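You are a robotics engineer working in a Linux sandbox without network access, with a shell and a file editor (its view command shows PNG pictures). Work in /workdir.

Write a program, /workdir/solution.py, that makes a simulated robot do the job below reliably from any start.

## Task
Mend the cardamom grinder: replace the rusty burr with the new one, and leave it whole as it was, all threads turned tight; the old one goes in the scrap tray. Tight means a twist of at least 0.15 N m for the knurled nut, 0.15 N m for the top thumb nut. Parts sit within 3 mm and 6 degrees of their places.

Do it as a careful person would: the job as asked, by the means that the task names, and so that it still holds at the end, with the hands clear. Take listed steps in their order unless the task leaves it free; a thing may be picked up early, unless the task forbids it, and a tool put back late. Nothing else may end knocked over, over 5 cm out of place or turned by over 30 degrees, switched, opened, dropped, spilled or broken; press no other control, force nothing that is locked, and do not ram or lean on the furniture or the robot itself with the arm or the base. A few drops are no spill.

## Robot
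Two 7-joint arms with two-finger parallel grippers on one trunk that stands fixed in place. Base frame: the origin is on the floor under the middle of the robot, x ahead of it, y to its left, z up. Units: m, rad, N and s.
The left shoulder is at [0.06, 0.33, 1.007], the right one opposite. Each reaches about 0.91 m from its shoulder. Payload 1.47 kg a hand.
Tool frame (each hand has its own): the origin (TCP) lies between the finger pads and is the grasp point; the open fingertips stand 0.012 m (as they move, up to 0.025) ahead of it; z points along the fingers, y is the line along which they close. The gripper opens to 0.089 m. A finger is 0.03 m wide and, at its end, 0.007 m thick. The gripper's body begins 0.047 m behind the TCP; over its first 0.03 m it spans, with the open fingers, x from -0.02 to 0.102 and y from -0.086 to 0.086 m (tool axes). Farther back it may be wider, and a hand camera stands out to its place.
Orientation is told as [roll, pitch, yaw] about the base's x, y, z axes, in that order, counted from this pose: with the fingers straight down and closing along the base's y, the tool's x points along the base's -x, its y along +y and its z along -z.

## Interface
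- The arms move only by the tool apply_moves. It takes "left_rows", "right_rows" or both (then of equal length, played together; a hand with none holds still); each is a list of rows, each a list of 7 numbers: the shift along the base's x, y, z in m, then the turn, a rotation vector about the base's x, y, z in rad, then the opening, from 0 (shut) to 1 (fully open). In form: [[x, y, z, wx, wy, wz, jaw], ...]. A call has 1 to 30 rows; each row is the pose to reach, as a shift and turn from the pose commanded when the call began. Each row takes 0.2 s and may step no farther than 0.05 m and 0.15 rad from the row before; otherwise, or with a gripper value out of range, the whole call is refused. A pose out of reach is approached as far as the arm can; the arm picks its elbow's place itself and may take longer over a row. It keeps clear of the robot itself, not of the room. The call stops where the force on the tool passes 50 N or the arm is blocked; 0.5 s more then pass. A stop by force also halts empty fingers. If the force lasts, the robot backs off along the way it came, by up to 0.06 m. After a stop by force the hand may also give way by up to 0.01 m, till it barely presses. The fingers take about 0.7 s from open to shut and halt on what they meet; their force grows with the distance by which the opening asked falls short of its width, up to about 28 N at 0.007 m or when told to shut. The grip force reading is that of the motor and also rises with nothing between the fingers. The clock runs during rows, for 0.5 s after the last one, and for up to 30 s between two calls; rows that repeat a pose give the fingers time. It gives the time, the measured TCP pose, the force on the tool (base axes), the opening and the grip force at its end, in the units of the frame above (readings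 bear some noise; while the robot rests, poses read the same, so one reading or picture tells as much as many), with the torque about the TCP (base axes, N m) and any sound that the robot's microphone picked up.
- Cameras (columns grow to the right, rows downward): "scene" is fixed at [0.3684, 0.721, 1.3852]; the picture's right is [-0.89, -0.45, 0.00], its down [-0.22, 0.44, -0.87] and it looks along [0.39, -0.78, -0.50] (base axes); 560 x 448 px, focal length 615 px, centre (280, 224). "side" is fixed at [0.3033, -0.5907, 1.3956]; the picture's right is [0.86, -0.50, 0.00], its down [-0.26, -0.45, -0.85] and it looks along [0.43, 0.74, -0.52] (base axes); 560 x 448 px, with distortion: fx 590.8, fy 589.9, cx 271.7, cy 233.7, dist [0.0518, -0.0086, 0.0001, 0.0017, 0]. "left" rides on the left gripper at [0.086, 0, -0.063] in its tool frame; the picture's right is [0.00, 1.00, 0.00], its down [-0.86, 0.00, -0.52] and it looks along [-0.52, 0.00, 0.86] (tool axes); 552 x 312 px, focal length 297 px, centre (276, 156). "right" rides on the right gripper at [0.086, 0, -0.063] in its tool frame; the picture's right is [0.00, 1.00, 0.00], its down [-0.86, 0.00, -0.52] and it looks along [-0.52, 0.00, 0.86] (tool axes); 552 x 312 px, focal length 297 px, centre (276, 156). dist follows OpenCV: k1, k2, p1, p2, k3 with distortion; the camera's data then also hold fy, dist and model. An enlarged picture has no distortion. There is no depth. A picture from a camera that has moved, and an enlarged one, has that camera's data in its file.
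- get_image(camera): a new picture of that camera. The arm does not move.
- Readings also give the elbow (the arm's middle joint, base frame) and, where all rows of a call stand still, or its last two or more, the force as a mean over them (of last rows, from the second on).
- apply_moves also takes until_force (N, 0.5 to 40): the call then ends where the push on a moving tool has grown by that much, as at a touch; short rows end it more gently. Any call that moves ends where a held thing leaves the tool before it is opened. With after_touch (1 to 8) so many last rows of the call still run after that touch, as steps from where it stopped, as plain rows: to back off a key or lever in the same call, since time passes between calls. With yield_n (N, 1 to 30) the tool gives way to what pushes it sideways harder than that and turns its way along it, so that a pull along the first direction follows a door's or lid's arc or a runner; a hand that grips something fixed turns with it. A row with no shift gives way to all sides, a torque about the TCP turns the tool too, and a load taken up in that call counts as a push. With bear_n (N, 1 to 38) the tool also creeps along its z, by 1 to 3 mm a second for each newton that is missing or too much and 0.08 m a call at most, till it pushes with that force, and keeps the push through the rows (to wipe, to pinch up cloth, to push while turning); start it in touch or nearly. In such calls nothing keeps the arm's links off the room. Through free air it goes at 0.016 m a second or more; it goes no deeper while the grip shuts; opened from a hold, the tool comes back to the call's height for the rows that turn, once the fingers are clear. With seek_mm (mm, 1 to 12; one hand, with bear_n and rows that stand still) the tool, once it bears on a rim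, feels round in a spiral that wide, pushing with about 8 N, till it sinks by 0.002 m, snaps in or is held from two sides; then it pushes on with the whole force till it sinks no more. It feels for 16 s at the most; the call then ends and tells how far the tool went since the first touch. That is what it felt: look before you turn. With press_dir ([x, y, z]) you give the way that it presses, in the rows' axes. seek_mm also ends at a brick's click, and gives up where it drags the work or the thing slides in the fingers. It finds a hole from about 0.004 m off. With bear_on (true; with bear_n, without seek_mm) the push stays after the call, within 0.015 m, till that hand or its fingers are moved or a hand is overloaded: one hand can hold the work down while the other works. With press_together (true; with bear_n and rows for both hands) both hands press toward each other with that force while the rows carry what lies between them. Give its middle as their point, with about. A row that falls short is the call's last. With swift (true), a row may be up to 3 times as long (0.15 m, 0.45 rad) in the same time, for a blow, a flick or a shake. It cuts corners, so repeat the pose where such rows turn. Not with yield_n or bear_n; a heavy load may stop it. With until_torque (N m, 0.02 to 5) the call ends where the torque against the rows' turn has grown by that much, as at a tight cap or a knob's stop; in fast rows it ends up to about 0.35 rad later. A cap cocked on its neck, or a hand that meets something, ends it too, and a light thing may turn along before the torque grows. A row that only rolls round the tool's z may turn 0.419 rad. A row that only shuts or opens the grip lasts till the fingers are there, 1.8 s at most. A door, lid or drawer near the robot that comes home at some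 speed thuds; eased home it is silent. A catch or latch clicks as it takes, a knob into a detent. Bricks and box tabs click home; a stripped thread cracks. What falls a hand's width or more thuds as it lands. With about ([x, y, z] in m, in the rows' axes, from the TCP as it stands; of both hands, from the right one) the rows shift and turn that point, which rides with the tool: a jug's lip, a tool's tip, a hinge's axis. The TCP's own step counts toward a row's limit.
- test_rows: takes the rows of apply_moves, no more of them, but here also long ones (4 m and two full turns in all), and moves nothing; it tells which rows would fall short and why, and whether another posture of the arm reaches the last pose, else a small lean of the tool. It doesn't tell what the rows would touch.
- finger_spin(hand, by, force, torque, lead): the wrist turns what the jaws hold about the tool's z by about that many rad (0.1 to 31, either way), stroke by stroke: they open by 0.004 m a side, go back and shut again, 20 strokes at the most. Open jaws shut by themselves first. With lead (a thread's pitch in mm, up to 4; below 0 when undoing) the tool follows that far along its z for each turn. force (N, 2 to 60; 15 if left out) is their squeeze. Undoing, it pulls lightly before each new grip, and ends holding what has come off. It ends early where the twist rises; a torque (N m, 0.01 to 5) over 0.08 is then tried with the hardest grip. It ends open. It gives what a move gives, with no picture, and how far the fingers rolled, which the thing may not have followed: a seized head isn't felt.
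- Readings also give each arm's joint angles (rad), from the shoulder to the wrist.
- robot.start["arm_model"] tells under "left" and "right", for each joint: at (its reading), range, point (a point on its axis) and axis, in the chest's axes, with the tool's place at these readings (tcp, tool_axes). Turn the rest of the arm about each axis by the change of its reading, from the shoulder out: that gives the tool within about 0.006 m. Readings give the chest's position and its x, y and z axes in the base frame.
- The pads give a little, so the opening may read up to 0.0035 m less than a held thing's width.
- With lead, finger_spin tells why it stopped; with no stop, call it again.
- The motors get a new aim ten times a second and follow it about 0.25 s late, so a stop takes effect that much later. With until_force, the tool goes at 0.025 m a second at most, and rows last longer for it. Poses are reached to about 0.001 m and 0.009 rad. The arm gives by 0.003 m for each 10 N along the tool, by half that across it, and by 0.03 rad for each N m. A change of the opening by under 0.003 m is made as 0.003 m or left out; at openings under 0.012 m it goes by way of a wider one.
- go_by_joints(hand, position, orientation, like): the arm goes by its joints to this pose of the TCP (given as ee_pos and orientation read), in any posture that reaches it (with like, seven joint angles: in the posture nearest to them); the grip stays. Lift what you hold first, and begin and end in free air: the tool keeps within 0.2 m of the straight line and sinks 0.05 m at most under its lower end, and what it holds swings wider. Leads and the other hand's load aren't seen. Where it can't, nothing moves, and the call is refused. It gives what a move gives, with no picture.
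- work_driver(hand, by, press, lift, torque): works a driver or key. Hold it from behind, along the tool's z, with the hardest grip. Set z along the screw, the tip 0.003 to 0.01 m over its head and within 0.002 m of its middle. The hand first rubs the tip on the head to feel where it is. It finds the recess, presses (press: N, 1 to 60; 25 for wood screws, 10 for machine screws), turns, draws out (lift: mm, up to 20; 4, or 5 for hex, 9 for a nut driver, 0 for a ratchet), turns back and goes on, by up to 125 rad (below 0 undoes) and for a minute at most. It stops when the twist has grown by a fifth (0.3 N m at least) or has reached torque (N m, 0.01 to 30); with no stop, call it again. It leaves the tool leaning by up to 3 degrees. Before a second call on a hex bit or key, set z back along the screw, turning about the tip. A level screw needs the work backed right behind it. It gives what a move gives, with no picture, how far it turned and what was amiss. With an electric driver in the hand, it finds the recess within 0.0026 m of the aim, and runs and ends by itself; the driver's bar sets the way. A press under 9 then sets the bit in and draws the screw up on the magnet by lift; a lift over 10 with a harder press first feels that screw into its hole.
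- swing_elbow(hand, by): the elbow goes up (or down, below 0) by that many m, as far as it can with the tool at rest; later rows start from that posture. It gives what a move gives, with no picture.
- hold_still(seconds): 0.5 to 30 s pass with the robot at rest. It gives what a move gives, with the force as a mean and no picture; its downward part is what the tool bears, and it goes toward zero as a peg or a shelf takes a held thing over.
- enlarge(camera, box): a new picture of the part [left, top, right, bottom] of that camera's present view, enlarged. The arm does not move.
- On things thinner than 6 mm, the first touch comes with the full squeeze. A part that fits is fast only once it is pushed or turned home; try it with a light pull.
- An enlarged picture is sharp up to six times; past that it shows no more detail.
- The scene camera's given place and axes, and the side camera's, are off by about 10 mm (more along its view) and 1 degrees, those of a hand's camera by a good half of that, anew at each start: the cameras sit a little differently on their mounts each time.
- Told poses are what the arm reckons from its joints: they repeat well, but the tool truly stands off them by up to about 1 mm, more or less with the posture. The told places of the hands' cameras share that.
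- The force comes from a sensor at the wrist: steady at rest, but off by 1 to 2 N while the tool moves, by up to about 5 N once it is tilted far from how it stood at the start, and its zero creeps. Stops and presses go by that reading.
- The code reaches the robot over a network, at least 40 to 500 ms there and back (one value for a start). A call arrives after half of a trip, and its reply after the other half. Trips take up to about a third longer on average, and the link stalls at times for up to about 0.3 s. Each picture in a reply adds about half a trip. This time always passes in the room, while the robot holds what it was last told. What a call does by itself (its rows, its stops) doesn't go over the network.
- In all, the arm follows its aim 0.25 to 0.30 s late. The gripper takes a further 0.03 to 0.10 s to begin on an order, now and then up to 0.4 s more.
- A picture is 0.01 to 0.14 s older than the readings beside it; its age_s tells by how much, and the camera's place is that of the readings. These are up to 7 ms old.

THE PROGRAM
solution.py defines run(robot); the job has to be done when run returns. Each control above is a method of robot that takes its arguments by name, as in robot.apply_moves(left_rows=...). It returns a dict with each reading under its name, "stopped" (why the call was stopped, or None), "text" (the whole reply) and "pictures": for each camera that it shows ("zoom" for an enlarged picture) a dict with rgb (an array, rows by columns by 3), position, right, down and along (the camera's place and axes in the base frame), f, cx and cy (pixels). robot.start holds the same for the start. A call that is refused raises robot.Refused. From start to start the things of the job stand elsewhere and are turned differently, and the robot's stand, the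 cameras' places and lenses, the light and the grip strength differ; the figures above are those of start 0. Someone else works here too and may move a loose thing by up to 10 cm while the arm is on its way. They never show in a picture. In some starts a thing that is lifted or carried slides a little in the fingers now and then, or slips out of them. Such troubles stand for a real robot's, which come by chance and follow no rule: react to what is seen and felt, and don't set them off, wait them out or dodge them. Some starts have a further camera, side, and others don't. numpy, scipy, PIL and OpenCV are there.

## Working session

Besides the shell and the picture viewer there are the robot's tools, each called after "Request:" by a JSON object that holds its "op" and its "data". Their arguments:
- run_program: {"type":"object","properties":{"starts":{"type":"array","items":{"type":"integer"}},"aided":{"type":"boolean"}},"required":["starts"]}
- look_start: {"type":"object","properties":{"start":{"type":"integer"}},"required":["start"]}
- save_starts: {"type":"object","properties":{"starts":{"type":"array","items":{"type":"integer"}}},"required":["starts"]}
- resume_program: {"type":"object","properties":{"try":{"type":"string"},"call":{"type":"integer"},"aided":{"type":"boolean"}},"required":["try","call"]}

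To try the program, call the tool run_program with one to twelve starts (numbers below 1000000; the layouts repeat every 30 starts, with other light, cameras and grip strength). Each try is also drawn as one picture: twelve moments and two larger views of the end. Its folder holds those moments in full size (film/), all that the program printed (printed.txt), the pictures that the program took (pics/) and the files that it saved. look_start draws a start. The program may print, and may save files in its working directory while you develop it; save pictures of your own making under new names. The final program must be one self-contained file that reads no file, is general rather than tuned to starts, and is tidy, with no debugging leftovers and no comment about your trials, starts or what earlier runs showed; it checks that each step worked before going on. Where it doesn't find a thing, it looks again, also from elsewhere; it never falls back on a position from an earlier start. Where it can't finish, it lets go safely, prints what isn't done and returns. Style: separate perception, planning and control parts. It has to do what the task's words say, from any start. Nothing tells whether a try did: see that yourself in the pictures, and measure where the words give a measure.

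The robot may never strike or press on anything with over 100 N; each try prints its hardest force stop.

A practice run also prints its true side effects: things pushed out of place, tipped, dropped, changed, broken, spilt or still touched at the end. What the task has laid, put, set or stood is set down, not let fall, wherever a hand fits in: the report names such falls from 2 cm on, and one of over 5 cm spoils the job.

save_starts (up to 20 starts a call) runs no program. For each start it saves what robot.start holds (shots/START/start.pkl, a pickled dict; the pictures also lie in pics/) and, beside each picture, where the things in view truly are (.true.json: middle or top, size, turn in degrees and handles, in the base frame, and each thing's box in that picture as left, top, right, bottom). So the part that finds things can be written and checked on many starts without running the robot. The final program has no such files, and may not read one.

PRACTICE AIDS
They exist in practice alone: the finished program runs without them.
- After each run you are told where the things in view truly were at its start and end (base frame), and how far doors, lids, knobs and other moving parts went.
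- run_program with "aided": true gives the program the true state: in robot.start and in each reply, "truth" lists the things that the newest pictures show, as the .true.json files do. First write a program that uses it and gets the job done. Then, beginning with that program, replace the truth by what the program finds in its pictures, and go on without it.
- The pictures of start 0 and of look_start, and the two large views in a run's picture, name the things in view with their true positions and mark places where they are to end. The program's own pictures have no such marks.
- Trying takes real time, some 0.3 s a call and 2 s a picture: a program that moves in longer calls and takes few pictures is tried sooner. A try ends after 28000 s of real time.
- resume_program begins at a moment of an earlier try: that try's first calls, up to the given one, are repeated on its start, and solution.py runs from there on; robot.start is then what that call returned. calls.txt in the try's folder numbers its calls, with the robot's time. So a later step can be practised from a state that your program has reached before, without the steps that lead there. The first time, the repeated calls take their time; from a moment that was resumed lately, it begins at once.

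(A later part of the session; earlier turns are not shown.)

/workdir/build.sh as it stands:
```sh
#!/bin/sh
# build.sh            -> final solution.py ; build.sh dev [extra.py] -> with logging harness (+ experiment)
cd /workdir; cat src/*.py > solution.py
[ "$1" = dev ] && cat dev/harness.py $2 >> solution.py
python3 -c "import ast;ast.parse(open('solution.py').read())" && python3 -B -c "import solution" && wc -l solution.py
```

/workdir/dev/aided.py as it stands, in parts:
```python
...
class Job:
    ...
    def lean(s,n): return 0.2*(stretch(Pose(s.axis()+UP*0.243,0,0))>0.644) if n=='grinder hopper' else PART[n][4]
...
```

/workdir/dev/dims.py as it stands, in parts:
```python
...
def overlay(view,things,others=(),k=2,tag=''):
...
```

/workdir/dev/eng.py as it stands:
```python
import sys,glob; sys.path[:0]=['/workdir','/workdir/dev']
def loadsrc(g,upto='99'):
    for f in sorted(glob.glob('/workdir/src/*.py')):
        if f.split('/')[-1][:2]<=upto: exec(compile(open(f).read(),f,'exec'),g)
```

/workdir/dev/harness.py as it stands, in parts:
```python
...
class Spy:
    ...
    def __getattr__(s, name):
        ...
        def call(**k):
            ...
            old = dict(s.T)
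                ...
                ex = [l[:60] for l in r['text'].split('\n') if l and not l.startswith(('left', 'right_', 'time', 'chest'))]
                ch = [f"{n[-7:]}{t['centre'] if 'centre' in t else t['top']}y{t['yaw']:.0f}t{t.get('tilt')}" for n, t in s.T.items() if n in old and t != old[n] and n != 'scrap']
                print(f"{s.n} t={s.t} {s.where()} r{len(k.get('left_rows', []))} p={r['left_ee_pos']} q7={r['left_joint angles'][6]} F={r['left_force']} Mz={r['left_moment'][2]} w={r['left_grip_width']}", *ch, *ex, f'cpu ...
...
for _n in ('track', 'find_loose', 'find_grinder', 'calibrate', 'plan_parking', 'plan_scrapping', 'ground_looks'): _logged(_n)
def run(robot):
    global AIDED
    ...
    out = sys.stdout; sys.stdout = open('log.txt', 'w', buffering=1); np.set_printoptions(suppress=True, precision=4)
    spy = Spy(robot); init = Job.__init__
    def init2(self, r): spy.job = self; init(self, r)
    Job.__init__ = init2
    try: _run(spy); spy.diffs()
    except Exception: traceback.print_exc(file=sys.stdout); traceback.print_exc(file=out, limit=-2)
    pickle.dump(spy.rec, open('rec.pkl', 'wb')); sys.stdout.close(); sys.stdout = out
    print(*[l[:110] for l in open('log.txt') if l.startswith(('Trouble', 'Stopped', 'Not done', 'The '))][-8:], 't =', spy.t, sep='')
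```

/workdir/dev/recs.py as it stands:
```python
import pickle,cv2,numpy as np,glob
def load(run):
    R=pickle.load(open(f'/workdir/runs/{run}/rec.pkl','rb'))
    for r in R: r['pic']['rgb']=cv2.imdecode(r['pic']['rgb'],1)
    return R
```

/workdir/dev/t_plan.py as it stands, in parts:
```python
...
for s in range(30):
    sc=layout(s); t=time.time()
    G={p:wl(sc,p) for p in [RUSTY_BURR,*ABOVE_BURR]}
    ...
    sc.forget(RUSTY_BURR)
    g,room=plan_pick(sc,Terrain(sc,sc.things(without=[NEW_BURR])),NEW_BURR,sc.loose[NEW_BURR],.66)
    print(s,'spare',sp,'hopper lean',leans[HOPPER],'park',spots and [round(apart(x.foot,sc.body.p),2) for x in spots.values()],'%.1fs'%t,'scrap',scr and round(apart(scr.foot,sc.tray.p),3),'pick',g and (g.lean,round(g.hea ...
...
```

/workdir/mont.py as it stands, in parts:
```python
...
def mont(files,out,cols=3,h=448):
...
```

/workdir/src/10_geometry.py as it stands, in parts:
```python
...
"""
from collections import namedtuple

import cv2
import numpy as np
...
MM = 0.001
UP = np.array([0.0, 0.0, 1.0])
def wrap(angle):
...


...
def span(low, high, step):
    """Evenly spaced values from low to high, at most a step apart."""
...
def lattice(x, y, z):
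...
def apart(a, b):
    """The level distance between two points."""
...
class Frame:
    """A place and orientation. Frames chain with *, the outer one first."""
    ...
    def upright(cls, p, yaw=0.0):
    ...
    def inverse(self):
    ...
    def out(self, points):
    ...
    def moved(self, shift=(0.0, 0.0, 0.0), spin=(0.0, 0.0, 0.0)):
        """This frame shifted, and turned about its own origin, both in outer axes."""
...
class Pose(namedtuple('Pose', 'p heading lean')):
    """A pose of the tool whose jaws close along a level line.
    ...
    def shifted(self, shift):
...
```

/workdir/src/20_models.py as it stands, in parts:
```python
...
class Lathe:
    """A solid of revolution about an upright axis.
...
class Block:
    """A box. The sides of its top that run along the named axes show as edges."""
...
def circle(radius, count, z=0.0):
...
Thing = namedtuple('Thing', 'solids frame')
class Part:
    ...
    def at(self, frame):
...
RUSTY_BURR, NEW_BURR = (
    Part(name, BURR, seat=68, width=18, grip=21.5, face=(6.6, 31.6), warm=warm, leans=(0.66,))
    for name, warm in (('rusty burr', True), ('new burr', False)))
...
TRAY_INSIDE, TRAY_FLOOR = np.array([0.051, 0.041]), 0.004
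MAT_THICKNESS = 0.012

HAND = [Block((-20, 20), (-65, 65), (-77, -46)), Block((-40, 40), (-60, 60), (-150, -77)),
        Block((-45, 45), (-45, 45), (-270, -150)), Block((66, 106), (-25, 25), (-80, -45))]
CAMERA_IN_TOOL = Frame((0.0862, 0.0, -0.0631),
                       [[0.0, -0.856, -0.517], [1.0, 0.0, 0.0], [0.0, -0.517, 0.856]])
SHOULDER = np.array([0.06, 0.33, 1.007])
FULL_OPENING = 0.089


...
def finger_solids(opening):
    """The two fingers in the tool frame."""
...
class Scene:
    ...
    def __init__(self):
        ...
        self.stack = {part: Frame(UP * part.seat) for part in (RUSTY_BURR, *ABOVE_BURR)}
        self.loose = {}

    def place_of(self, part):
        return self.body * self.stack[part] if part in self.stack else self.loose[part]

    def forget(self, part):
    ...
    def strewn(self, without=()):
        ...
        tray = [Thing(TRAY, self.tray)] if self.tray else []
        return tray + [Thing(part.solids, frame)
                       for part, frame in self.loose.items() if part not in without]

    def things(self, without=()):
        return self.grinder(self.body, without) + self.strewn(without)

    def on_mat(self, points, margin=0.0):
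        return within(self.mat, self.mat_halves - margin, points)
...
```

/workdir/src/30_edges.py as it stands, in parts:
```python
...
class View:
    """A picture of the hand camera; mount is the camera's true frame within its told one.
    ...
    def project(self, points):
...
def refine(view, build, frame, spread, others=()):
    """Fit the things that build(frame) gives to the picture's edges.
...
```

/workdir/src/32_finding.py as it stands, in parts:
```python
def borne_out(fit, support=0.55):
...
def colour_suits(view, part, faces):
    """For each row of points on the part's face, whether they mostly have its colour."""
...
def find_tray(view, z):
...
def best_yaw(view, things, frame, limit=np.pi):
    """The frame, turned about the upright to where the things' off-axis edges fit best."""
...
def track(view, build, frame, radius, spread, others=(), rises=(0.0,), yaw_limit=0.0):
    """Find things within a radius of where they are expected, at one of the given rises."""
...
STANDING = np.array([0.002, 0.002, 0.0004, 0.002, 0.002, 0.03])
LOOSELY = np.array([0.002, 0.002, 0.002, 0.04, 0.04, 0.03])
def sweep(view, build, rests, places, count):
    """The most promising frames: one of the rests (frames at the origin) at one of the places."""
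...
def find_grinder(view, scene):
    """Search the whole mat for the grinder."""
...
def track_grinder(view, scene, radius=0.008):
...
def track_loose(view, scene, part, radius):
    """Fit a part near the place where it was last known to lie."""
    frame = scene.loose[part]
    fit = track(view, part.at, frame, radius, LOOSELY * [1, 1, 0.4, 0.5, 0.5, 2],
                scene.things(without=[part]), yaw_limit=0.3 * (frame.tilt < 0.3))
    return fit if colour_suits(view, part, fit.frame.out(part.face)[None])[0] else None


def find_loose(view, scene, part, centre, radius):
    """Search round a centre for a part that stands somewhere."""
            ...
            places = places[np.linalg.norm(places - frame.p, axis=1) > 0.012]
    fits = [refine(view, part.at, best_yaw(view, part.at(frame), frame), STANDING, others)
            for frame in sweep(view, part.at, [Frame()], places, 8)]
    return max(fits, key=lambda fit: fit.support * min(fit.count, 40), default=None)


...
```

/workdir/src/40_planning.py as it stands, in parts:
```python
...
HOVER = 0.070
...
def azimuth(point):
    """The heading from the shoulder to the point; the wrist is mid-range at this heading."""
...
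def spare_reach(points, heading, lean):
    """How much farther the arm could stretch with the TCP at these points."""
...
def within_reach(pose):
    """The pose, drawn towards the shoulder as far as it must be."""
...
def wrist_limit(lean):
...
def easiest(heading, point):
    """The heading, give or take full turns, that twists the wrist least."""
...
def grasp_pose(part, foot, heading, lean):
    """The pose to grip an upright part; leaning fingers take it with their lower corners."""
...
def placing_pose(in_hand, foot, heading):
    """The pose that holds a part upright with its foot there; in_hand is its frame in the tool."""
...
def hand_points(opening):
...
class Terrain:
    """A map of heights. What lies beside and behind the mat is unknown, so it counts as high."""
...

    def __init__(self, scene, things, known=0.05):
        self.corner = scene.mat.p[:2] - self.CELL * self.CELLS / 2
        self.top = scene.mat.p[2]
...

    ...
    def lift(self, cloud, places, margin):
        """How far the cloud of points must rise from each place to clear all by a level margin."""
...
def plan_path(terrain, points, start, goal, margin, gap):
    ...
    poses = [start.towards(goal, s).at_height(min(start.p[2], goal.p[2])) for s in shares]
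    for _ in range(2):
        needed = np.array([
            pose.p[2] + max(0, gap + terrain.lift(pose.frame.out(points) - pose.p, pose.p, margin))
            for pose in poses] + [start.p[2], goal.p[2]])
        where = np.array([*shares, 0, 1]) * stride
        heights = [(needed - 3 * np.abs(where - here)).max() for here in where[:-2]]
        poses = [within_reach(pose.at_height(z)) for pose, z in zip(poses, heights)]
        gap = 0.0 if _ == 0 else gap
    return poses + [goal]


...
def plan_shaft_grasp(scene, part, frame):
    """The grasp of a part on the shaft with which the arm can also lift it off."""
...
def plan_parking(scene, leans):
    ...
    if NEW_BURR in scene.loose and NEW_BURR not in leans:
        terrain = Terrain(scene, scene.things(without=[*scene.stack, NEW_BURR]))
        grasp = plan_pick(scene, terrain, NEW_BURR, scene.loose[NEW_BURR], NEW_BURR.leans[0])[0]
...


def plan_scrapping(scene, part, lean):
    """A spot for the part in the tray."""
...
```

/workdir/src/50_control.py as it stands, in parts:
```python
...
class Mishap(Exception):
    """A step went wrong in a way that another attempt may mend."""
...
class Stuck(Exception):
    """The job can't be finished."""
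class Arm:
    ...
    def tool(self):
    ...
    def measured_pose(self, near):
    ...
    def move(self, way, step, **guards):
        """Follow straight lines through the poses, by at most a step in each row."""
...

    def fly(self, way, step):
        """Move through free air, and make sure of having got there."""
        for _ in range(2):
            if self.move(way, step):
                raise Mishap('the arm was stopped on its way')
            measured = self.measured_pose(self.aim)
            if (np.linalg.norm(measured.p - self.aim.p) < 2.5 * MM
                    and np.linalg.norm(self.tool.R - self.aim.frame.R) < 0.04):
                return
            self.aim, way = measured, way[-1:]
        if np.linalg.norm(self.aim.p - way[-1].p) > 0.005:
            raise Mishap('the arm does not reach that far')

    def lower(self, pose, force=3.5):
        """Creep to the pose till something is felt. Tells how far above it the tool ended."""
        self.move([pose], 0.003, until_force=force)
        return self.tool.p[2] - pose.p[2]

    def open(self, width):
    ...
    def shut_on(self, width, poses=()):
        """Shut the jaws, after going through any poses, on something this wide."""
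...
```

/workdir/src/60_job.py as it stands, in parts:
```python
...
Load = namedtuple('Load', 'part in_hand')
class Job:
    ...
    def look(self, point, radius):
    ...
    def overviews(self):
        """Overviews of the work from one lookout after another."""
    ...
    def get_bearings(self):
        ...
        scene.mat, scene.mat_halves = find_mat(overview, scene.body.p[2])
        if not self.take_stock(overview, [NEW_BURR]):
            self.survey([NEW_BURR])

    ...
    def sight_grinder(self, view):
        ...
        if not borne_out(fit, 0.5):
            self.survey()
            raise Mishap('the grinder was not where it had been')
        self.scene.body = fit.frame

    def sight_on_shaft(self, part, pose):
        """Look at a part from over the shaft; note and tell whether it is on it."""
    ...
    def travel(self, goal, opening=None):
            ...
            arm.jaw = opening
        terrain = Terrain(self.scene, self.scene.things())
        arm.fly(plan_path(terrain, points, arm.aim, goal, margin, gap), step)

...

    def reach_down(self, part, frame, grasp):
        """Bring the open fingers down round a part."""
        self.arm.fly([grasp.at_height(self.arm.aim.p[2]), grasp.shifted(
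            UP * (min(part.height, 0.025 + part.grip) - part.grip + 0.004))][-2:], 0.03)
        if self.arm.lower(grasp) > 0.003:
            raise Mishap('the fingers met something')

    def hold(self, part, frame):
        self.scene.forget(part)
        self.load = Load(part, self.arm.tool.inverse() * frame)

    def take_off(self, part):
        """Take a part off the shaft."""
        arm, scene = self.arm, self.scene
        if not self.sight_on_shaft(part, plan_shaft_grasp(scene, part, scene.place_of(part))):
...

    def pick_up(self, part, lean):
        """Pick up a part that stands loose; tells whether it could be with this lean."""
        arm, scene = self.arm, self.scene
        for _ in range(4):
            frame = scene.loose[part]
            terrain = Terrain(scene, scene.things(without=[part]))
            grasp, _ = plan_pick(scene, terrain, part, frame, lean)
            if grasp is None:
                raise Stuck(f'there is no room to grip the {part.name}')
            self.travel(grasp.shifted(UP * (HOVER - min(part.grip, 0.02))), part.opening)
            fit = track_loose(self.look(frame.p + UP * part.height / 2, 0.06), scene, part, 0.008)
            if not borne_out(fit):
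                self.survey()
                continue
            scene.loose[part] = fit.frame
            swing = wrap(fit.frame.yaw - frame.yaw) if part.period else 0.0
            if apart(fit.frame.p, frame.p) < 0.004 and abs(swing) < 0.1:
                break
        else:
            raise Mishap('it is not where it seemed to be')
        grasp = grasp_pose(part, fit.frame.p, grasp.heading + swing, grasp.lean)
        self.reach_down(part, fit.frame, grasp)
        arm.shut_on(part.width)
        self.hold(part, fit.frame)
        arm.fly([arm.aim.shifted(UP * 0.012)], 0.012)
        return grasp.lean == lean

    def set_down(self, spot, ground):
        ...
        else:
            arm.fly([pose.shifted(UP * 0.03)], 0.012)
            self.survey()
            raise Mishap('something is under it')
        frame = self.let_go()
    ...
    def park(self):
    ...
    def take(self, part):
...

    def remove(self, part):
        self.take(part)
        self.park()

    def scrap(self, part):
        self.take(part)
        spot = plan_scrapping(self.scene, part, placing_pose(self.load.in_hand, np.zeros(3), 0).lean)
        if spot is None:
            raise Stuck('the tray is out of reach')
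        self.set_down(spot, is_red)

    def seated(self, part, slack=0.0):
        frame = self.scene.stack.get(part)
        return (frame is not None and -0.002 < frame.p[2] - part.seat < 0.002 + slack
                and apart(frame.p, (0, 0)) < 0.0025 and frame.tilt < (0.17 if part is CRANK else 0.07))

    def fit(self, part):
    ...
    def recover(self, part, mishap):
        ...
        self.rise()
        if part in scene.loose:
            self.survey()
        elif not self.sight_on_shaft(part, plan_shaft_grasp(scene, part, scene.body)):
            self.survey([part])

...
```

Request:
{"op": "run_program", "data": {"starts": [1], "aided": true}}

```text
start 1: the program ran to its end; ended at 25 s after 14 calls; force stops 0; side effects: none; picture: runs/015_start1/film.png
truly, at the start (base frame, m): cardamom grinder body middle [0.663, 0.095, 0.82], turned -60.0 degrees; new burr middle [0.791, 0.07, 0.752], turned 70.0 degrees; grinding ring middle [0.663, 0.095, 0.816], turned -60.0 degrees; grinder hopper middle [0.663, 0.095, 0.842], turned -60.0 degrees; grinder crank middle [0.663, 0.065, 0.896], turned -90.0 degrees; knurled nut middle [0.663, 0.095, 0.876], turned -60.0 degrees; top thumb nut middle [0.663, 0.095, 0.903], turned -60.0 degrees; rusty burr middle [0.663, 0.095, 0.82], turned -60.0 degrees; scrap top [0.711, -0.111, 0.741], turned -100.0 degrees
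truly, at the end (base frame, m): cardamom grinder body middle [0.663, 0.095, 0.82], turned -60.0 degrees; new burr middle [0.791, 0.07, 0.752], turned 70.0 degrees; grinding ring middle [0.663, 0.095, 0.816], turned -60.0 degrees; grinder hopper middle [0.663, 0.095, 0.842], turned -60.0 degrees; grinder crank middle [0.663, 0.065, 0.896], turned -90.0 degrees; knurled nut middle [0.663, 0.095, 0.876], turned -60.0 degrees; top thumb nut middle [0.663, 0.095, 0.903], turned -60.0 degrees; rusty burr middle [0.663, 0.095, 0.82], turned -60.0 degrees; scrap top [0.711, -0.111, 0.741], turned -100.0 degrees; blue work board middle [0.702, 0.053, 0.731], turned -90.0 degrees; scrap tray middle [0.711, -0.111, 0.748], turned -100.0 degrees; clean tag middle [0.61, -0.458, 0.767], turned 0.0 degrees; dry tag middle [0.61, -0.418, 0.767], turned 0.0 degrees; tag block middle [0.61, -0.438, 0.735], turned -90.0 degrees; small tea glass middle [0.61, 0.405, 0.764], turned -90.0 degrees
The grinder is mended.
t =24.4
```

```bash
cd /workdir && cat > dev/t_hand.py <<'EOF'
from dims import *
R=load('015_start1'); ims=[]
for r in R[:4]:
    v=View(r['pic'],Frame()); im=overlay(v,[],k=1.5); f=Frame(*r['tool'])
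    for b in HAND+finger_solids(.089):
        c=lattice(*zip(b.low,b.high)); u=v.project(f.out(c))*1.5
        for a in range(8):
            for d in (1,2,4):
                if not a&d: cv2.line(im,tuple(u[a].astype(int).tolist()),tuple(u[a|d].astype(int).tolist()),(0,0,255),1)
    cv2.circle(im,tuple((v.project(f.out(CAMERA_IN_TOOL.p))*1.5).astype(int).tolist()),5,(0,255,0),-1)
    ims.append(im)
mont(ims,'/workdir/m.png',2,600)
EOF
cd dev; python3 t_hand.py
```

```text
(no output)
```

View /workdir/m.png

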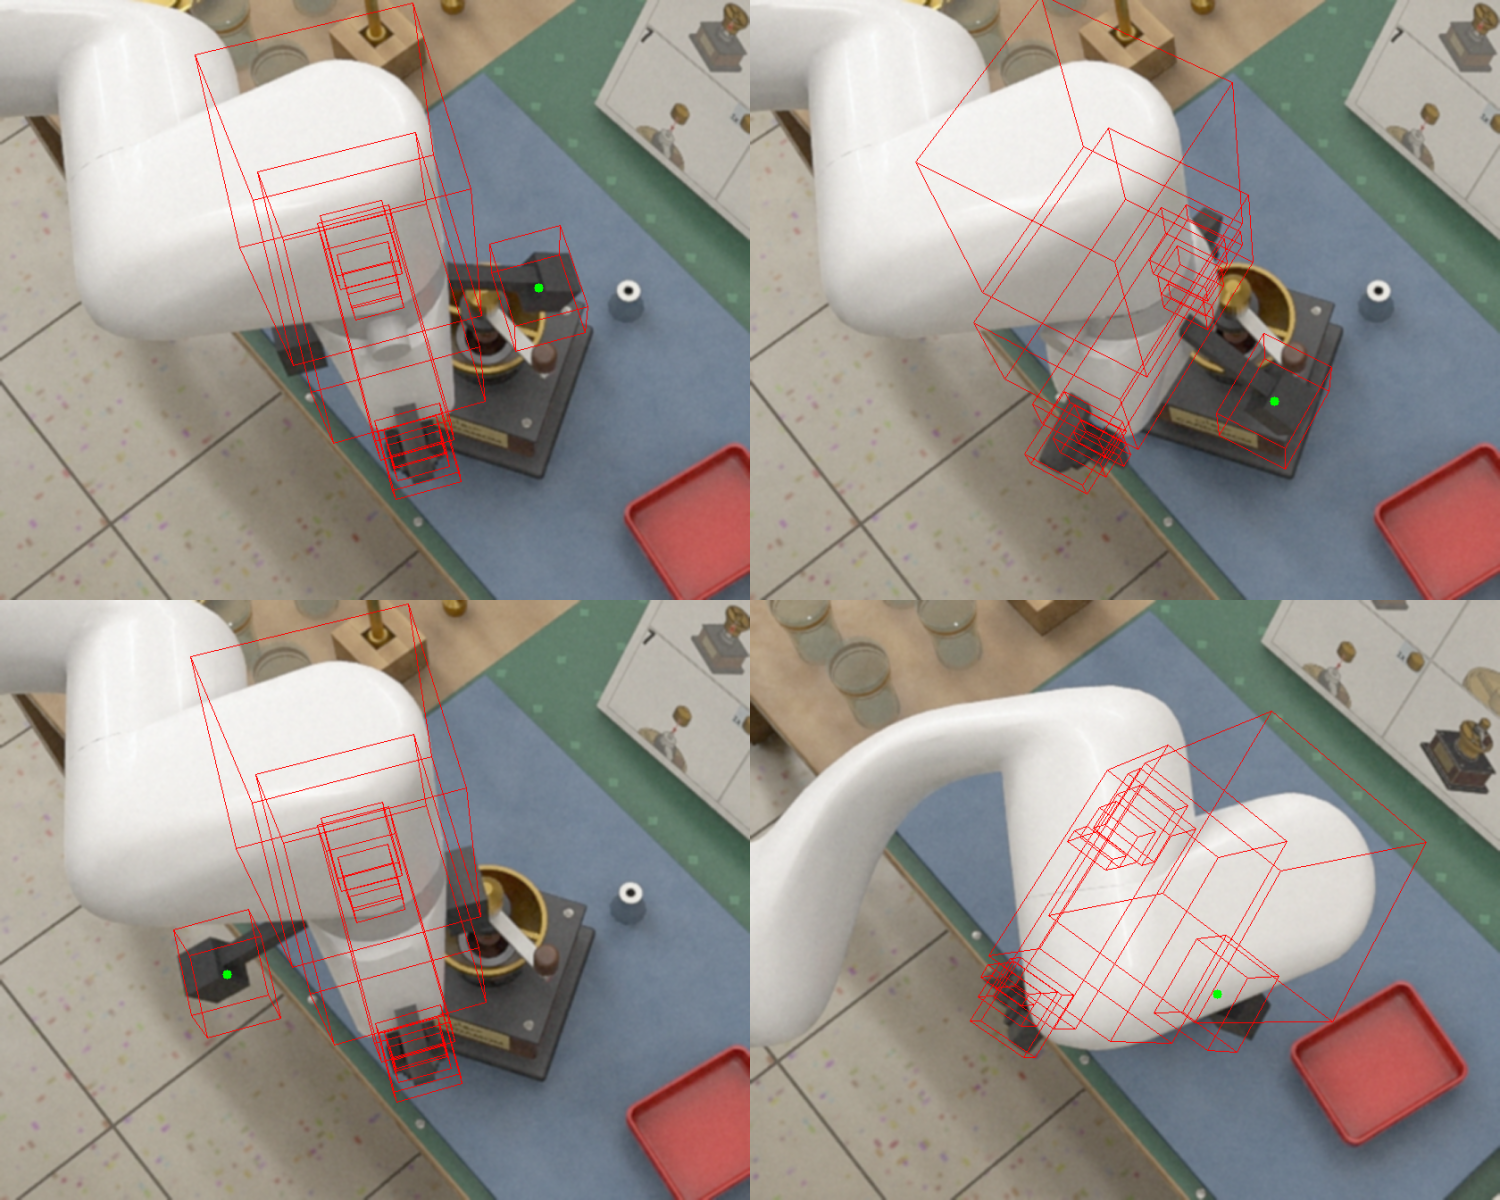

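```bash
cd /workdir
python3 - <<'EOF'
import pickle
st=pickle.load(open('shots/0/start.pkl','rb'))
print([j['range'] for j in st['arm_model']['left']['joints']] if 'joints' in st['arm_model']['left'] else st['arm_model']['left'])
EOF
sed -n '/def put_on/,/def start_thread/p' src/60_job.py; grep -n "drift\|cpu" dev/harness.py | head
```

```text
{'at': [1.00566, -0.66549, -0.35919, 2.00381, -0.22305, 1.76662, -2.4672], 'range': [[-3.05433, 3.05433], [-2.02458, 2.05949], [-3.05433, 3.05433], [-0.05236, 3.15905], [-3.05433, 3.05433], [-1.65806, 3.10669], [-3.05433, 3.05433]], 'point': [[0.06, 0.33, 0.0], [0.06, 0.33, 0.0], [-0.0369, 0.4828, 0.2305], [-0.0006, 0.46, 0.2608], [0.261, 0.2729, 0.4016], [0.261, 0.2729, 0.4016], [0.3204, 0.2254, 0.3047]], 'axis': [[0.0, 0.0, -1.0], [0.8446, 0.5355, 0.0], [0.3307, -0.5215, -0.7866], [0.6426, 0.7348, -0.2171], [-0.7661, 0.6125, -0.1947], [0.6244, 0.7811, -0.0001], [-0.0001, 0.0002, 1.0]], 'slides': [False, False, False, False, False, False, False], 'tcp': [0.3204, 0.2253, 0.1549], 'tool_axes': [[-1.0, -0.0001, -0.0001], [-0.0001, 1.0, -0.0002], [0.0001, -0.0002, -1.0]]}
    def put_on(self, yaw):
        """Slide the held part down the shaft to its seat, or a nut to the start of its thread."""
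        arm, scene, part = self.arm, self.scene, self.load.part
        self.travel(self.insertion_pose(OVER_SHAFT + 0.002, yaw))
        view = self.look(scene.body.p + UP * 0.15, 0.06)
        self.sight_load(view)
        self.sight_grinder(view)
        arm.fly([within_reach(self.insertion_pose(SHAFT_TOP + 0.004, yaw))], 0.012)
        rest = part.seat + THREAD_TURNS * part.pitch
        for nudge in (np.zeros(3), np.zeros(3), *circle(1.2 * MM, 5), *circle(2.2 * MM, 6)):
            goal = self.insertion_pose(rest - 0.003, yaw, nudge)
            if apart(goal.p, arm.aim.p) > 0.8 * MM:
                arm.move([arm.aim.shifted(UP * 0.002), goal.at_height(arm.aim.p[2] + 0.002)], 0.002)
            if arm.lower(goal) < 0.0055:
                break
        else:
            arm.fly([self.insertion_pose(OVER_SHAFT, yaw)], 0.012)
            raise Mishap('it does not go onto the shaft')
        if part.pitch:
            self.start_thread()
        frame = self.let_go()
        scene.stack[part] = Frame.upright(UP * rest, frame.yaw - scene.body.yaw)

    def start_thread(self):
13:        s.T = {t['name']: t for t in robot.start.get('truth', [])}; s.rec = []; s.job = None; s.last = {}; s.n = 0; s.t = 0; s.cpu = time.process_time()
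36:            s.diffs(); cpu = time.process_time() - s.cpu; s.n += 1
45:                print(f'{s.n} pic{len(s.rec) - 1} {s.where()}' + (f' cpu={cpu:.1f}' if cpu > .5 else ''))
49:                print(f"{s.n} t={s.t} {s.where()} r{len(k.get('left_rows', []))} p={r['left_ee_pos']} q7={r['left_joint angles'][6]} F={r['left_force']} Mz={r['left_moment'][2]} w={r['left_grip_width']}", *ch, *ex, f'cpu={cpu:.1f}' if cpu > .5 else '')
50:            s.cpu = time.process_time(); return r
```

```bash
cd /workdir && cat > dev/ed.py <<'EOF'
import re
def sub(p,a,b,n=1):
    p='/workdir/'+p; s=open(p).read()
    assert s.count(a)>=1,('NOT FOUND',p,a[:60])
    assert n==0 or s.count(a)==n,('COUNT',s.count(a),p,a[:60])
    open(p,'w').write(s.replace(a,b))
def redef(p,name,new,indent=''):
    "replace the def/class `name` (at this indent) by new text"
    p='/workdir/'+p; L=open(p).read().split('\n')
    i=[k for k,l in enumerate(L) if re.match(indent+r'(def|class) '+name+r'\b',l)]; assert len(i)==1,(name,i); i=i[0]
    j=i+1
    while j<len(L) and (not L[j].strip() or len(L[j])-len(L[j].lstrip())>len(indent)): j+=1
    while not L[j-1].strip(): j-=1
    if not new.strip():
        while j<len(L) and not L[j].strip(): j+=1
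    L[i:j]=new.strip('\n').split('\n') if new.strip() else []; open(p,'w').write('\n'.join(L))
def meth(p,name,new): redef(p,name,new,'    ')
G,M,E,F,P,C,J=['src/%s.py'%n for n in ('10_geometry','20_models','30_edges','32_finding','40_planning','50_control','60_job')]
EOF
cd dev && python3 - <<'EOF'
from ed import *
sub(M,'''HAND = [Block((-20, 20), (-65, 65), (-77, -46)), Block((-40, 40), (-60, 60), (-150, -77)),
        Block((-45, 45), (-45, 45), (-270, -150)), Block((66, 106), (-25, 25), (-80, -45))]''',
'''HAND = [Block((-20, 20), (-65, 65), (-77, -46)),
        Block((-38, 38), (-58, 58), (-150, -77)),
        Block((-64, -38), (-25, 25), (-120, -73)),
        Block((66, 106), (-25, 25), (-85, -45)),
        Block((38, 75), (-12, 12), (-125, -73)),
        Block((-45, 45), (-45, 45), (-280, -150)),
        Block((-110, -45), (-80, 80), (-280, -215))]''')
sub(M,'''        self.loose = {}

''','''        self.loose = {}
        self.surprises = []

''')
sub(M,'''        return tray + [Thing(part.solids, frame)
                       for part, frame in self.loose.items() if part not in without]
''','''        return tray + [Thing(part.solids, frame)
                       for part, frame in self.loose.items() if part not in without]

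    def obstacles(self, without=()):
        """The things, and room for something unknown wherever the ground looked wrong."""
        return self.things(without) + [Thing(SOMETHING, Frame(place)) for place in self.surprises]
''')
sub(M,"MAT_THICKNESS = 0.012\n","MAT_THICKNESS = 0.012\nSOMETHING = [Lathe([(0, 0), (45, 0), (45, 45), (0, 45)])]\n")
sub(P,"Terrain(scene, scene.things(","Terrain(scene, scene.obstacles(",0)
sub(P,", known=0.05)\n            inner",")\n            inner")
sub(J,"Terrain(scene, scene.things(","Terrain(scene, scene.obstacles(",0)
sub(J,"Terrain(self.scene, self.scene.things(","Terrain(self.scene, self.scene.obstacles(",0)
sub(P,"    for _ in range(2):\n        needed","    for clearance in (gap, 0.0):\n        needed")
sub(P,'''        needed = np.array([
            pose.p[2] + max(0, gap + terrain.lift(pose.frame.out(points) - pose.p, pose.p, margin))
            for pose in poses] + [start.p[2], goal.p[2]])
''','''        lifts = [terrain.lift(pose.frame.out(points) - pose.p, pose.p, margin) for pose in poses]
        needed = np.array([pose.p[2] + max(0, lift + clearance) for pose, lift in zip(poses, lifts)]
                          + [start.p[2], goal.p[2]])
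''')
sub(P,"        gap = 0.0 if _ == 0 else gap\n","")
redef(P,'plan_pick','''
def plan_pick(scene, part, lean):
    """The roomiest grasp of a part that stands loose, with this lean if it can be.

    Its heading is the part's yaw, if that serves, so that the part goes back as it came.
    """
    frame, points = scene.loose[part], hand_points(part.opening)
    terrain = Terrain(scene, scene.obstacles(without=[part]))
    turns = [0, -0.25, 0.25] + np.arange(0, 6, part.period)[:, None] if part.period else span(-3, 3, 0.25)
    best, best_merit = None, -np.inf
    for other_lean in (lean, 0.0, 0.25, 0.45, 0.66):
        for angle in np.ravel(turns):
            grasp = grasp_pose(part, frame.p, easiest(frame.yaw + angle, frame.p), other_lean)
            twist = abs(grasp.heading - azimuth(frame.p))
            if twist > wrist_limit(other_lean) or spare_reach(*grasp.shifted(UP * 0.03)) < 0.003:
                continue
            room = terrain.room(points, grasp)
            askew = abs(np.sin(angle)) if part.period else 0.0
            merit = (min(room, 0.010) - 0.001 * twist - 0.002 * abs(wrap(angle)) - 0.03 * askew
                     - 0.008 * (abs(other_lean - lean) > 0.05))
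            if room > 0 and merit > best_merit:
                best, best_merit = grasp, merit
    return best
''')
sub(P,'''        terrain = Terrain(scene, scene.obstacles(without=[*scene.stack, NEW_BURR]))
        grasp = plan_pick(scene, terrain, NEW_BURR, scene.loose[NEW_BURR], NEW_BURR.leans[0])[0]
''','''        stripped = copy(scene)
        stripped.stack = {}
        grasp = plan_pick(stripped, NEW_BURR, NEW_BURR.leans[0])
''')
sub(G,"from collections import namedtuple\n","from collections import namedtuple\nfrom copy import copy\n")
meth(C,'fly','''
    def fly(self, way, step):
        """Move through free air, and make sure of having got there."""
        unloaded = self.force
        for _ in range(2):
            stopped = self.move(way, step)
            measured = self.measured_pose(self.aim)
            if stopped or np.linalg.norm(self.force - unloaded) > 7:
                self.aim = measured
                self.move([measured.shifted(UP * 0.02)], 0.01)
                raise Mishap('the hand met something on its way')
            if (np.linalg.norm(measured.p - self.aim.p) < 2.5 * MM
                    and np.linalg.norm(self.tool.R - self.aim.frame.R) < 0.04):
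                return
            self.aim, way = measured, way[-1:]
        if np.linalg.norm(self.aim.p - way[-1].p) > 0.005:
            raise Mishap('the arm does not reach that far')
''')
sub(F,'''    fit = track(view, part.at, frame, radius, LOOSELY * [1, 1, 0.4, 0.5, 0.5, 2],
                scene.things(without=[part]), yaw_limit=0.3 * (frame.tilt < 0.3))
    return fit if colour_suits(view, part, fit.frame.out(part.face)[None])[0] else None''',
'''    fit = track(view, part.at, frame, radius, LOOSELY * [1, 1, 0.4, 0.5, 0.5, 2],
                scene.things(without=[part]), yaw_limit=0.3 * (frame.tilt < 0.3))
    suits = colour_suits(view, part, fit.frame.out(part.face)[None])[0]
    return fit if suits else fit._replace(support=0.0)''')
sub(F,'''    fits = [refine(view, part.at, best_yaw(view, part.at(frame), frame), STANDING, others)
            for frame in sweep(view, part.at, [Frame()], places, 8)]
    return max(fits, key=lambda fit: fit.support * min(fit.count, 40), default=None)''',
'''    fits = [refine(view, part.at, best_yaw(view, part.at(frame), frame), STANDING, others)
            for frame in sweep(view, part.at, [Frame.upright((0, 0, 0), -0.5)], places, 8)]
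    return max(fits, key=lambda fit: fit.support * min(fit.count, 50), default=None)''')
sub(J,'''        if not self.take_stock(overview, [NEW_BURR]):
            self.survey([NEW_BURR])''','''        if not self.take_stock(overview, [NEW_BURR]):
            self.survey(NEW_BURR)''')
meth(J,'take_stock','''
    def take_stock(self, view, wanted):
        """Note where an overview shows the things. Tells whether it leaves none wanted."""
        scene = self.scene
        fit = track_grinder(view, scene)
        if not borne_out(fit):
            fit = find_grinder(view, scene)
        if borne_out(fit):
            scene.body = Frame.upright((*fit.frame.p[:2], scene.mat.p[2]), fit.frame.yaw)
        scene.tray = find_tray(view, scene.mat.p[2]) or scene.tray
        for part in [part for part in scene.loose if part not in wanted]:
            fit = track_loose(view, scene, part, 0.004)
            if fit.count > 45 and fit.support < 0.45:
                scene.forget(part)
                wanted.append(part)
        for part in list(wanted):
            fit = find_loose(view, scene, part, scene.mat.p, 0.42)
            if borne_out(fit, 0.65) and fit.count > 40:
                scene.loose[part] = fit.frame
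                wanted.remove(part)
        return scene.tray is not None and not wanted
''')
meth(J,'survey','''
    def survey(self, *wanted):
        """Look over the whole work, from one place after another, till all is accounted for."""
        wanted = list(wanted)
        for view in self.overviews():
            self.scene.surprises = []
            for part in wanted:
                self.scene.forget(part)
            if self.take_stock(view, wanted):
                return
        raise Stuck(f'the {wanted[0].name if wanted else "tray"} is not to be seen')
''')
meth(J,'reach_down','''
    def reach_down(self, part, frame, grasp):
        """Bring the open fingers down round a part."""
        self.arm.fly([grasp.shifted(UP * (part.height - part.grip + 0.004))], 0.03)
        if self.arm.lower(grasp) > 0.003:
            raise Mishap('the fingers met something')
''')
meth(J,'hold','''
    def hold(self, part, frame):
        self.scene.forget(part)
        if not part.period:
            frame = frame.moved(spin=UP * (self.arm.aim.heading - frame.yaw))
        self.load = Load(part, self.arm.tool.inverse() * frame)
''')
meth(J,'pick_up','''
    def pick_up(self, part, lean):
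        """Pick up a part that stands loose; tells whether it could be with this lean."""
        arm, scene = self.arm, self.scene
        for _ in range(4):
            frame, grasp = scene.loose[part], plan_pick(scene, part, lean)
            if grasp is None:
                raise Stuck(f'there is no room to grip the {part.name}')
            self.travel(grasp.shifted(UP * (HOVER - min(part.grip, 0.02))), part.opening)
            fit = track_loose(self.look(frame.p + UP * part.height / 2, 0.06), scene, part, 0.008)
            if not borne_out(fit):
                self.survey(part)
                continue
            scene.loose[part] = fit.frame
            swing = wrap(fit.frame.yaw - frame.yaw) if part.period else 0.0
            if apart(fit.frame.p, frame.p) < 0.004 and abs(swing) < 0.1:
                break
        else:
            raise Mishap('it is not where it seemed to be')
        grasp = grasp_pose(part, fit.frame.p, grasp.heading + swing, grasp.lean)
        self.reach_down(part, fit.frame, grasp)
        arm.shut_on(part.width)
        self.hold(part, fit.frame)
        arm.fly([within_reach(arm.aim.shifted(UP * rise)) for rise in (0.025, 0.05)], 0.016)
        return abs(grasp.lean - lean) < 0.05
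''')
sub(J,'''            self.survey()
            raise Mishap('the place for it had changed')''','''            scene.surprises.append(spot.foot)
            raise Mishap('the place for it had changed')''')
sub(J,'''            arm.fly([pose.shifted(UP * 0.03)], 0.012)
            self.survey()
''','''            arm.move([pose.shifted(UP * 0.06)], 0.012)
            scene.surprises.append(spot.foot)
''')
meth(J,'scrap','''
    def scrap(self, part):
        if self.load and self.scene.surprises:
            self.park()
        if self.scene.surprises:
            self.survey()
        self.take(part)
        spot = plan_scrapping(self.scene, part, placing_pose(self.load.in_hand, np.zeros(3), 0).lean)
        if spot is None:
            raise Stuck('the tray is out of reach')
        self.set_down(spot, is_red)
''')
meth(J,'remove','''
    def remove(self, part):
        self.take(part)
        self.park()
        if self.scene.surprises:
            self.survey()
''')
sub(J,'''        if part in scene.loose:
            self.survey()
        elif not self.sight_on_shaft(part, plan_shaft_grasp(scene, part, scene.body)):
            self.survey([part])''','''        if part in scene.loose or not self.sight_on_shaft(part, plan_shaft_grasp(scene, part, scene.body)):
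            self.survey(part)''')
# harness: snapshots + resume
sub('dev/harness.py',"def run(robot):",'''SNAPS = {}; RESUME = None
_PN = {p.name: p for p in _NAME if p}
def _fr(f): return f and (f.p.tolist(), f.R.tolist())
def _snap(j):
    sc, a = j.scene, j.arm
    return dict(n=a.robot.n, body=_fr(sc.body), mat=_fr(sc.mat), tray=_fr(sc.tray), halves=sc.mat_halves.tolist(), stack={p.name: _fr(f) for p, f in sc.stack.items()},
        loose={p.name: _fr(f) for p, f in sc.loose.items()}, mount=_fr(j.camera.mount), gains=j.camera.gains.tolist(), aim=(a.aim.p.tolist(), float(a.aim.heading), float(a.aim.lean)), drift=a.drift.tolist(), jaw=float(a.jaw),
        yaws={p.name: y for p, y in j.yaws.items()}, done=[(s, p.name) for s, p in j.done], T=a.robot.T, f=j.camera.whole.f)
def _restore(j):
    S = RESUME; sc, a = j.scene, j.arm; F = lambda x: x and Frame(*x)
    sc.body, sc.mat, sc.tray, sc.mat_halves = F(S['body']), F(S['mat']), F(S['tray']), np.array(S['halves'])
    sc.stack = {_PN[n]: F(f) for n, f in S['stack'].items()}; sc.loose = {_PN[n]: F(f) for n, f in S['loose'].items()}
    j.camera.mount, j.camera.gains = F(S['mount']), np.array(S['gains']); a.aim = Pose(np.array(S['aim'][0]), *S['aim'][1:]); a.drift = np.array(S['drift']); a.jaw = S['jaw']
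    j.yaws = {_PN[n]: y for n, y in S['yaws'].items()}; j.done = [(s, _PN[n]) for s, n in S['done']]; a.robot.T.update(S['T']); a.robot.n += S['n']
_persist = Job.persist
def _persist2(j, step, part):
    key = f'{step.__name__} {part.name}'
    if (step.__name__, part) in j.done: return
    SNAPS[key] = _snap(j); print('##', key, 'call', j.arm.robot.n); _persist(j, step, part)
Job.persist = _persist2
def run(robot):''')
sub('dev/harness.py',"    spy = Spy(robot); init","    spy = Spy(robot)\n    if RESUME:\n        spy.start = dict(robot.hold_still(seconds=.5), pictures=robot.get_image(camera='left')['pictures']); spy.n = 2; Job.get_bearings = _restore\n    init")
sub('dev/harness.py',"pickle.dump(spy.rec, open('rec.pkl', 'wb'));","pickle.dump(spy.rec, open('rec.pkl', 'wb')); pickle.dump(SNAPS, open('snaps.pkl', 'wb'));")
sub('dev/harness.py',"ch = [f\"{n[-7:]}","ch = [f\"{n[-5:]}")
sub('dev/harness.py',"and n != 'scrap']","and (n in _N or n == 'scrap tray')]")
EOF
cat > mkresume.py <<'EOF'
import pickle,sys
S=pickle.load(open(f'/workdir/runs/{sys.argv[1]}/snaps.pkl','rb'))[sys.argv[2]]
import numpy as np; np.set_printoptions(legacy='1.25')
open('/workdir/dev/x_resume.py','w').write(f'RESUME = {S!r}\n'); print('call',S['n'])
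EOF
cat > /workdir/lg.sh <<'EOF'
#!/bin/sh
# lg.sh run [from-pattern] : compact log without the strokes
sed -n "/${2:-##}/,\$p" /workdir/runs/$1/log.txt | grep -v 'unscrew\|run_down>regrip' | sed 's/stopped in row \([0-9]*\) (left hand)/STOP\1/; s/the force on the tool changed/force/; s/ q7=[^ ]*//; s/[a-z_]*>\([a-z_]*>[a-z_]* \)/\1/; s/[a-z_]*>\([a-z_]*>[a-z_]* \)/\1/; s/[a-z_]*>\([a-z_]*>[a-z_]* \)/\1/; s/, / /g; s/0\./\./g; s/   */ /g' | cut -c1-${3:-170}
EOF
chmod +x /workdir/lg.sh; cd /workdir; sed -i 's/dev\/harness.py \$2/dev\/harness.py $2 $3/' build.sh; ./build.sh dev; cd dev; sed -i 's/g,room=plan_pick(.*/g=plan_pick(sc,NEW_BURR,.66); room=g and Terrain(sc,sc.things(without=[NEW_BURR])).room(hand_points(NEW_BURR.opening),g)/; s/^    sc=layout(s);/    sc=layout(s); sc.loose[NEW_BURR]=Frame.upright(sc.loose[NEW_BURR].p,-.5);/' t_plan.py; python3 t_plan.py | cut -d' ' -f1,12-
```

```text
1775 solution.py
0 park [0.13, 0.12, 0.14, 0.14, 0.18] 0.6s scrap 0.0 pick (0.66, 0.16) 0.014
1 park [0.12, 0.12, 0.15, 0.14, 0.15] 0.8s scrap 0.0 pick (0.25, -0.16) 0.014
2 park [0.12, 0.11, 0.15, 0.14, 0.15] 1.4s scrap 0.0 pick (0.66, 0.77) 0.01
3 park [0.14, 0.13, 0.17, 0.13, 0.23] 0.7s scrap 0.0 pick (0.66, 0.02) 0.014
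4 park [0.13, 0.12, 0.14, 0.19, 0.19] 0.8s scrap 0.0 pick (0.25, -0.27) 0.014
5 park [0.14, 0.12, 0.14, 0.14, 0.14] 0.6s scrap 0.0 pick (0.66, 0.09) 0.014
6 park [0.14, 0.13, 0.19, 0.15, 0.14] 0.6s scrap 0.0 pick (0.66, -0.07) 0.014
7 park [0.13, 0.13, 0.26, 0.13, 0.13] 0.7s scrap 0.0 pick (0.66, 0.09) 0.014
8 park [0.13, 0.12, 0.15, 0.14, 0.22] 0.6s scrap 0.0 pick (0.66, 0.2) 0.014
9 park [0.15, 0.12, 0.28, 0.13, 0.21] 0.7s scrap 0.0 pick (0.66, -0.11) 0.014
10 park [0.12, 0.12, 0.13, 0.13, 0.13] 0.8s scrap 0.0 pick (0.66, 0.26) 0.014
11 park [0.12, 0.14, 0.3, 0.14, 0.12] 0.7s scrap 0.0 pick (0.66, -0.16) 0.014
12 park [0.12, 0.12, 0.15, 0.13, 0.26] 0.8s scrap 0.0 pick (0.66, 0.17) 0.014
13 park [0.12, 0.11, 0.15, 0.14, 0.12] 1.1s scrap 0.0 pick (0.66, 0.2) 0.014
14 park [0.12, 0.12, 0.17, 0.12, 0.18] 1.1s scrap 0.0 pick (0.66, 0.09) 0.014
15 park [0.13, 0.14, 0.2, 0.13, 0.12] 1.4s scrap 0.0 pick (0.66, 0.02) 0.014
16 park [0.13, 0.12, 0.14, 0.19, 0.2] 0.9s scrap 0.0 pick (0.66, 0.04) 0.014
17 park [0.13, 0.13, 0.13, 0.12, 0.13] 1.0s scrap 0.0 pick (0.66, 0.06) 0.014
18 park [0.12, 0.13, 0.14, 0.15, 0.14] 0.6s scrap 0.0 pick (0.66, -0.17) 0.014
19 park [0.13, 0.14, 0.25, 0.13, 0.18] 1.2s scrap 0.0 pick (0.66, -0.43) 0.014
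20 park [0.12, 0.12, 0.13, 0.14, 0.16] 0.8s scrap 0.0 pick (0.66, 0.25) 0.014
21 park [0.13, 0.13, 0.21, 0.11, 0.12] 3.1s scrap 0.0 pick (0.66, 0.84) 0.014
22 park [0.12, 0.14, 0.12, 0.17, 0.18] 1.2s scrap 0.0 pick (0.66, 0.08) 0.01
23 park [0.13, 0.13, 0.18, 0.2, 0.2] 0.8s scrap 0.0 pick (0.66, 1.07) 0.014
24 park [0.12, 0.12, 0.17, 0.12, 0.14] 1.4s scrap 0.0 pick (0.66, 0.83) 0.014
25 park [0.12, 0.12, 0.18, 0.13, 0.18] 1.3s scrap 0.0 pick (0.66, 0.24) 0.014
26 park [0.12, 0.14, 0.13, 0.13, 0.14] 0.8s scrap 0.0 pick (0.66, 0.57) 0.014
27 park [0.12, 0.14, 0.15, 0.16, 0.19] 0.6s scrap 0.0 pick (0.66, -1.17) 0.014
28 park [0.13, 0.14, 0.14, 0.2, 0.2] 0.6s scrap 0.0 pick (0.66, 0.47) 0.01
29 park [0.12, 0.11, 0.13, 0.12, 0.13] 1.1s scrap 0.0 pick (0.66, 0.03) 0.014
```

Request:
{"op": "run_program", "data": {"starts": [1], "aided": true}}

```text
start 1: the program ran to its end; ended at 471 s after 230 calls; force stops 0; side effects: none; picture: runs/016_start1/film.png
truly, at the start (base frame, m): cardamom grinder body middle [0.663, 0.095, 0.82], turned -60.0 degrees; new burr middle [0.791, 0.07, 0.752], turned 70.0 degrees; grinding ring middle [0.663, 0.095, 0.816], turned -60.0 degrees; grinder hopper middle [0.663, 0.095, 0.842], turned -60.0 degrees; grinder crank middle [0.663, 0.065, 0.896], turned -90.0 degrees; knurled nut middle [0.663, 0.095, 0.876], turned -60.0 degrees; top thumb nut middle [0.663, 0.095, 0.903], turned -60.0 degrees; rusty burr middle [0.663, 0.095, 0.82], turned -60.0 degrees; scrap top [0.711, -0.111, 0.741], turned -100.0 degrees
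truly, at the end (base frame, m): cardamom grinder body middle [0.664, 0.095, 0.82], turned -60.0 degrees; new burr middle [0.663, 0.095, 0.82], turned 79.0 degrees; grinding ring middle [0.663, 0.095, 0.816], turned -61.0 degrees; grinder hopper middle [0.663, 0.095, 0.842], turned -54.0 degrees; grinder crank middle [0.805, 0.079, 0.752], turned -30.0 degrees; knurled nut middle [0.664, 0.095, 0.876], turned 84.0 degrees; top thumb nut middle [0.652, 0.232, 0.747], turned 84.0 degrees; rusty burr middle [0.711, -0.108, 0.756], turned -74.0 degrees; scrap top [0.711, -0.111, 0.741], turned -100.0 degrees; clean tag middle [0.61, -0.458, 0.767], turned 0.0 degrees; dry tag middle [0.61, -0.418, 0.767], turned 0.0 degrees; tag block middle [0.61, -0.438, 0.735], turned -90.0 degrees
The knurled nut is tight: 0.28 N m.
Stopped: there is no room to grip the crank.
Not done: fit the crank, fit the thumb nut.
t =471.3
```

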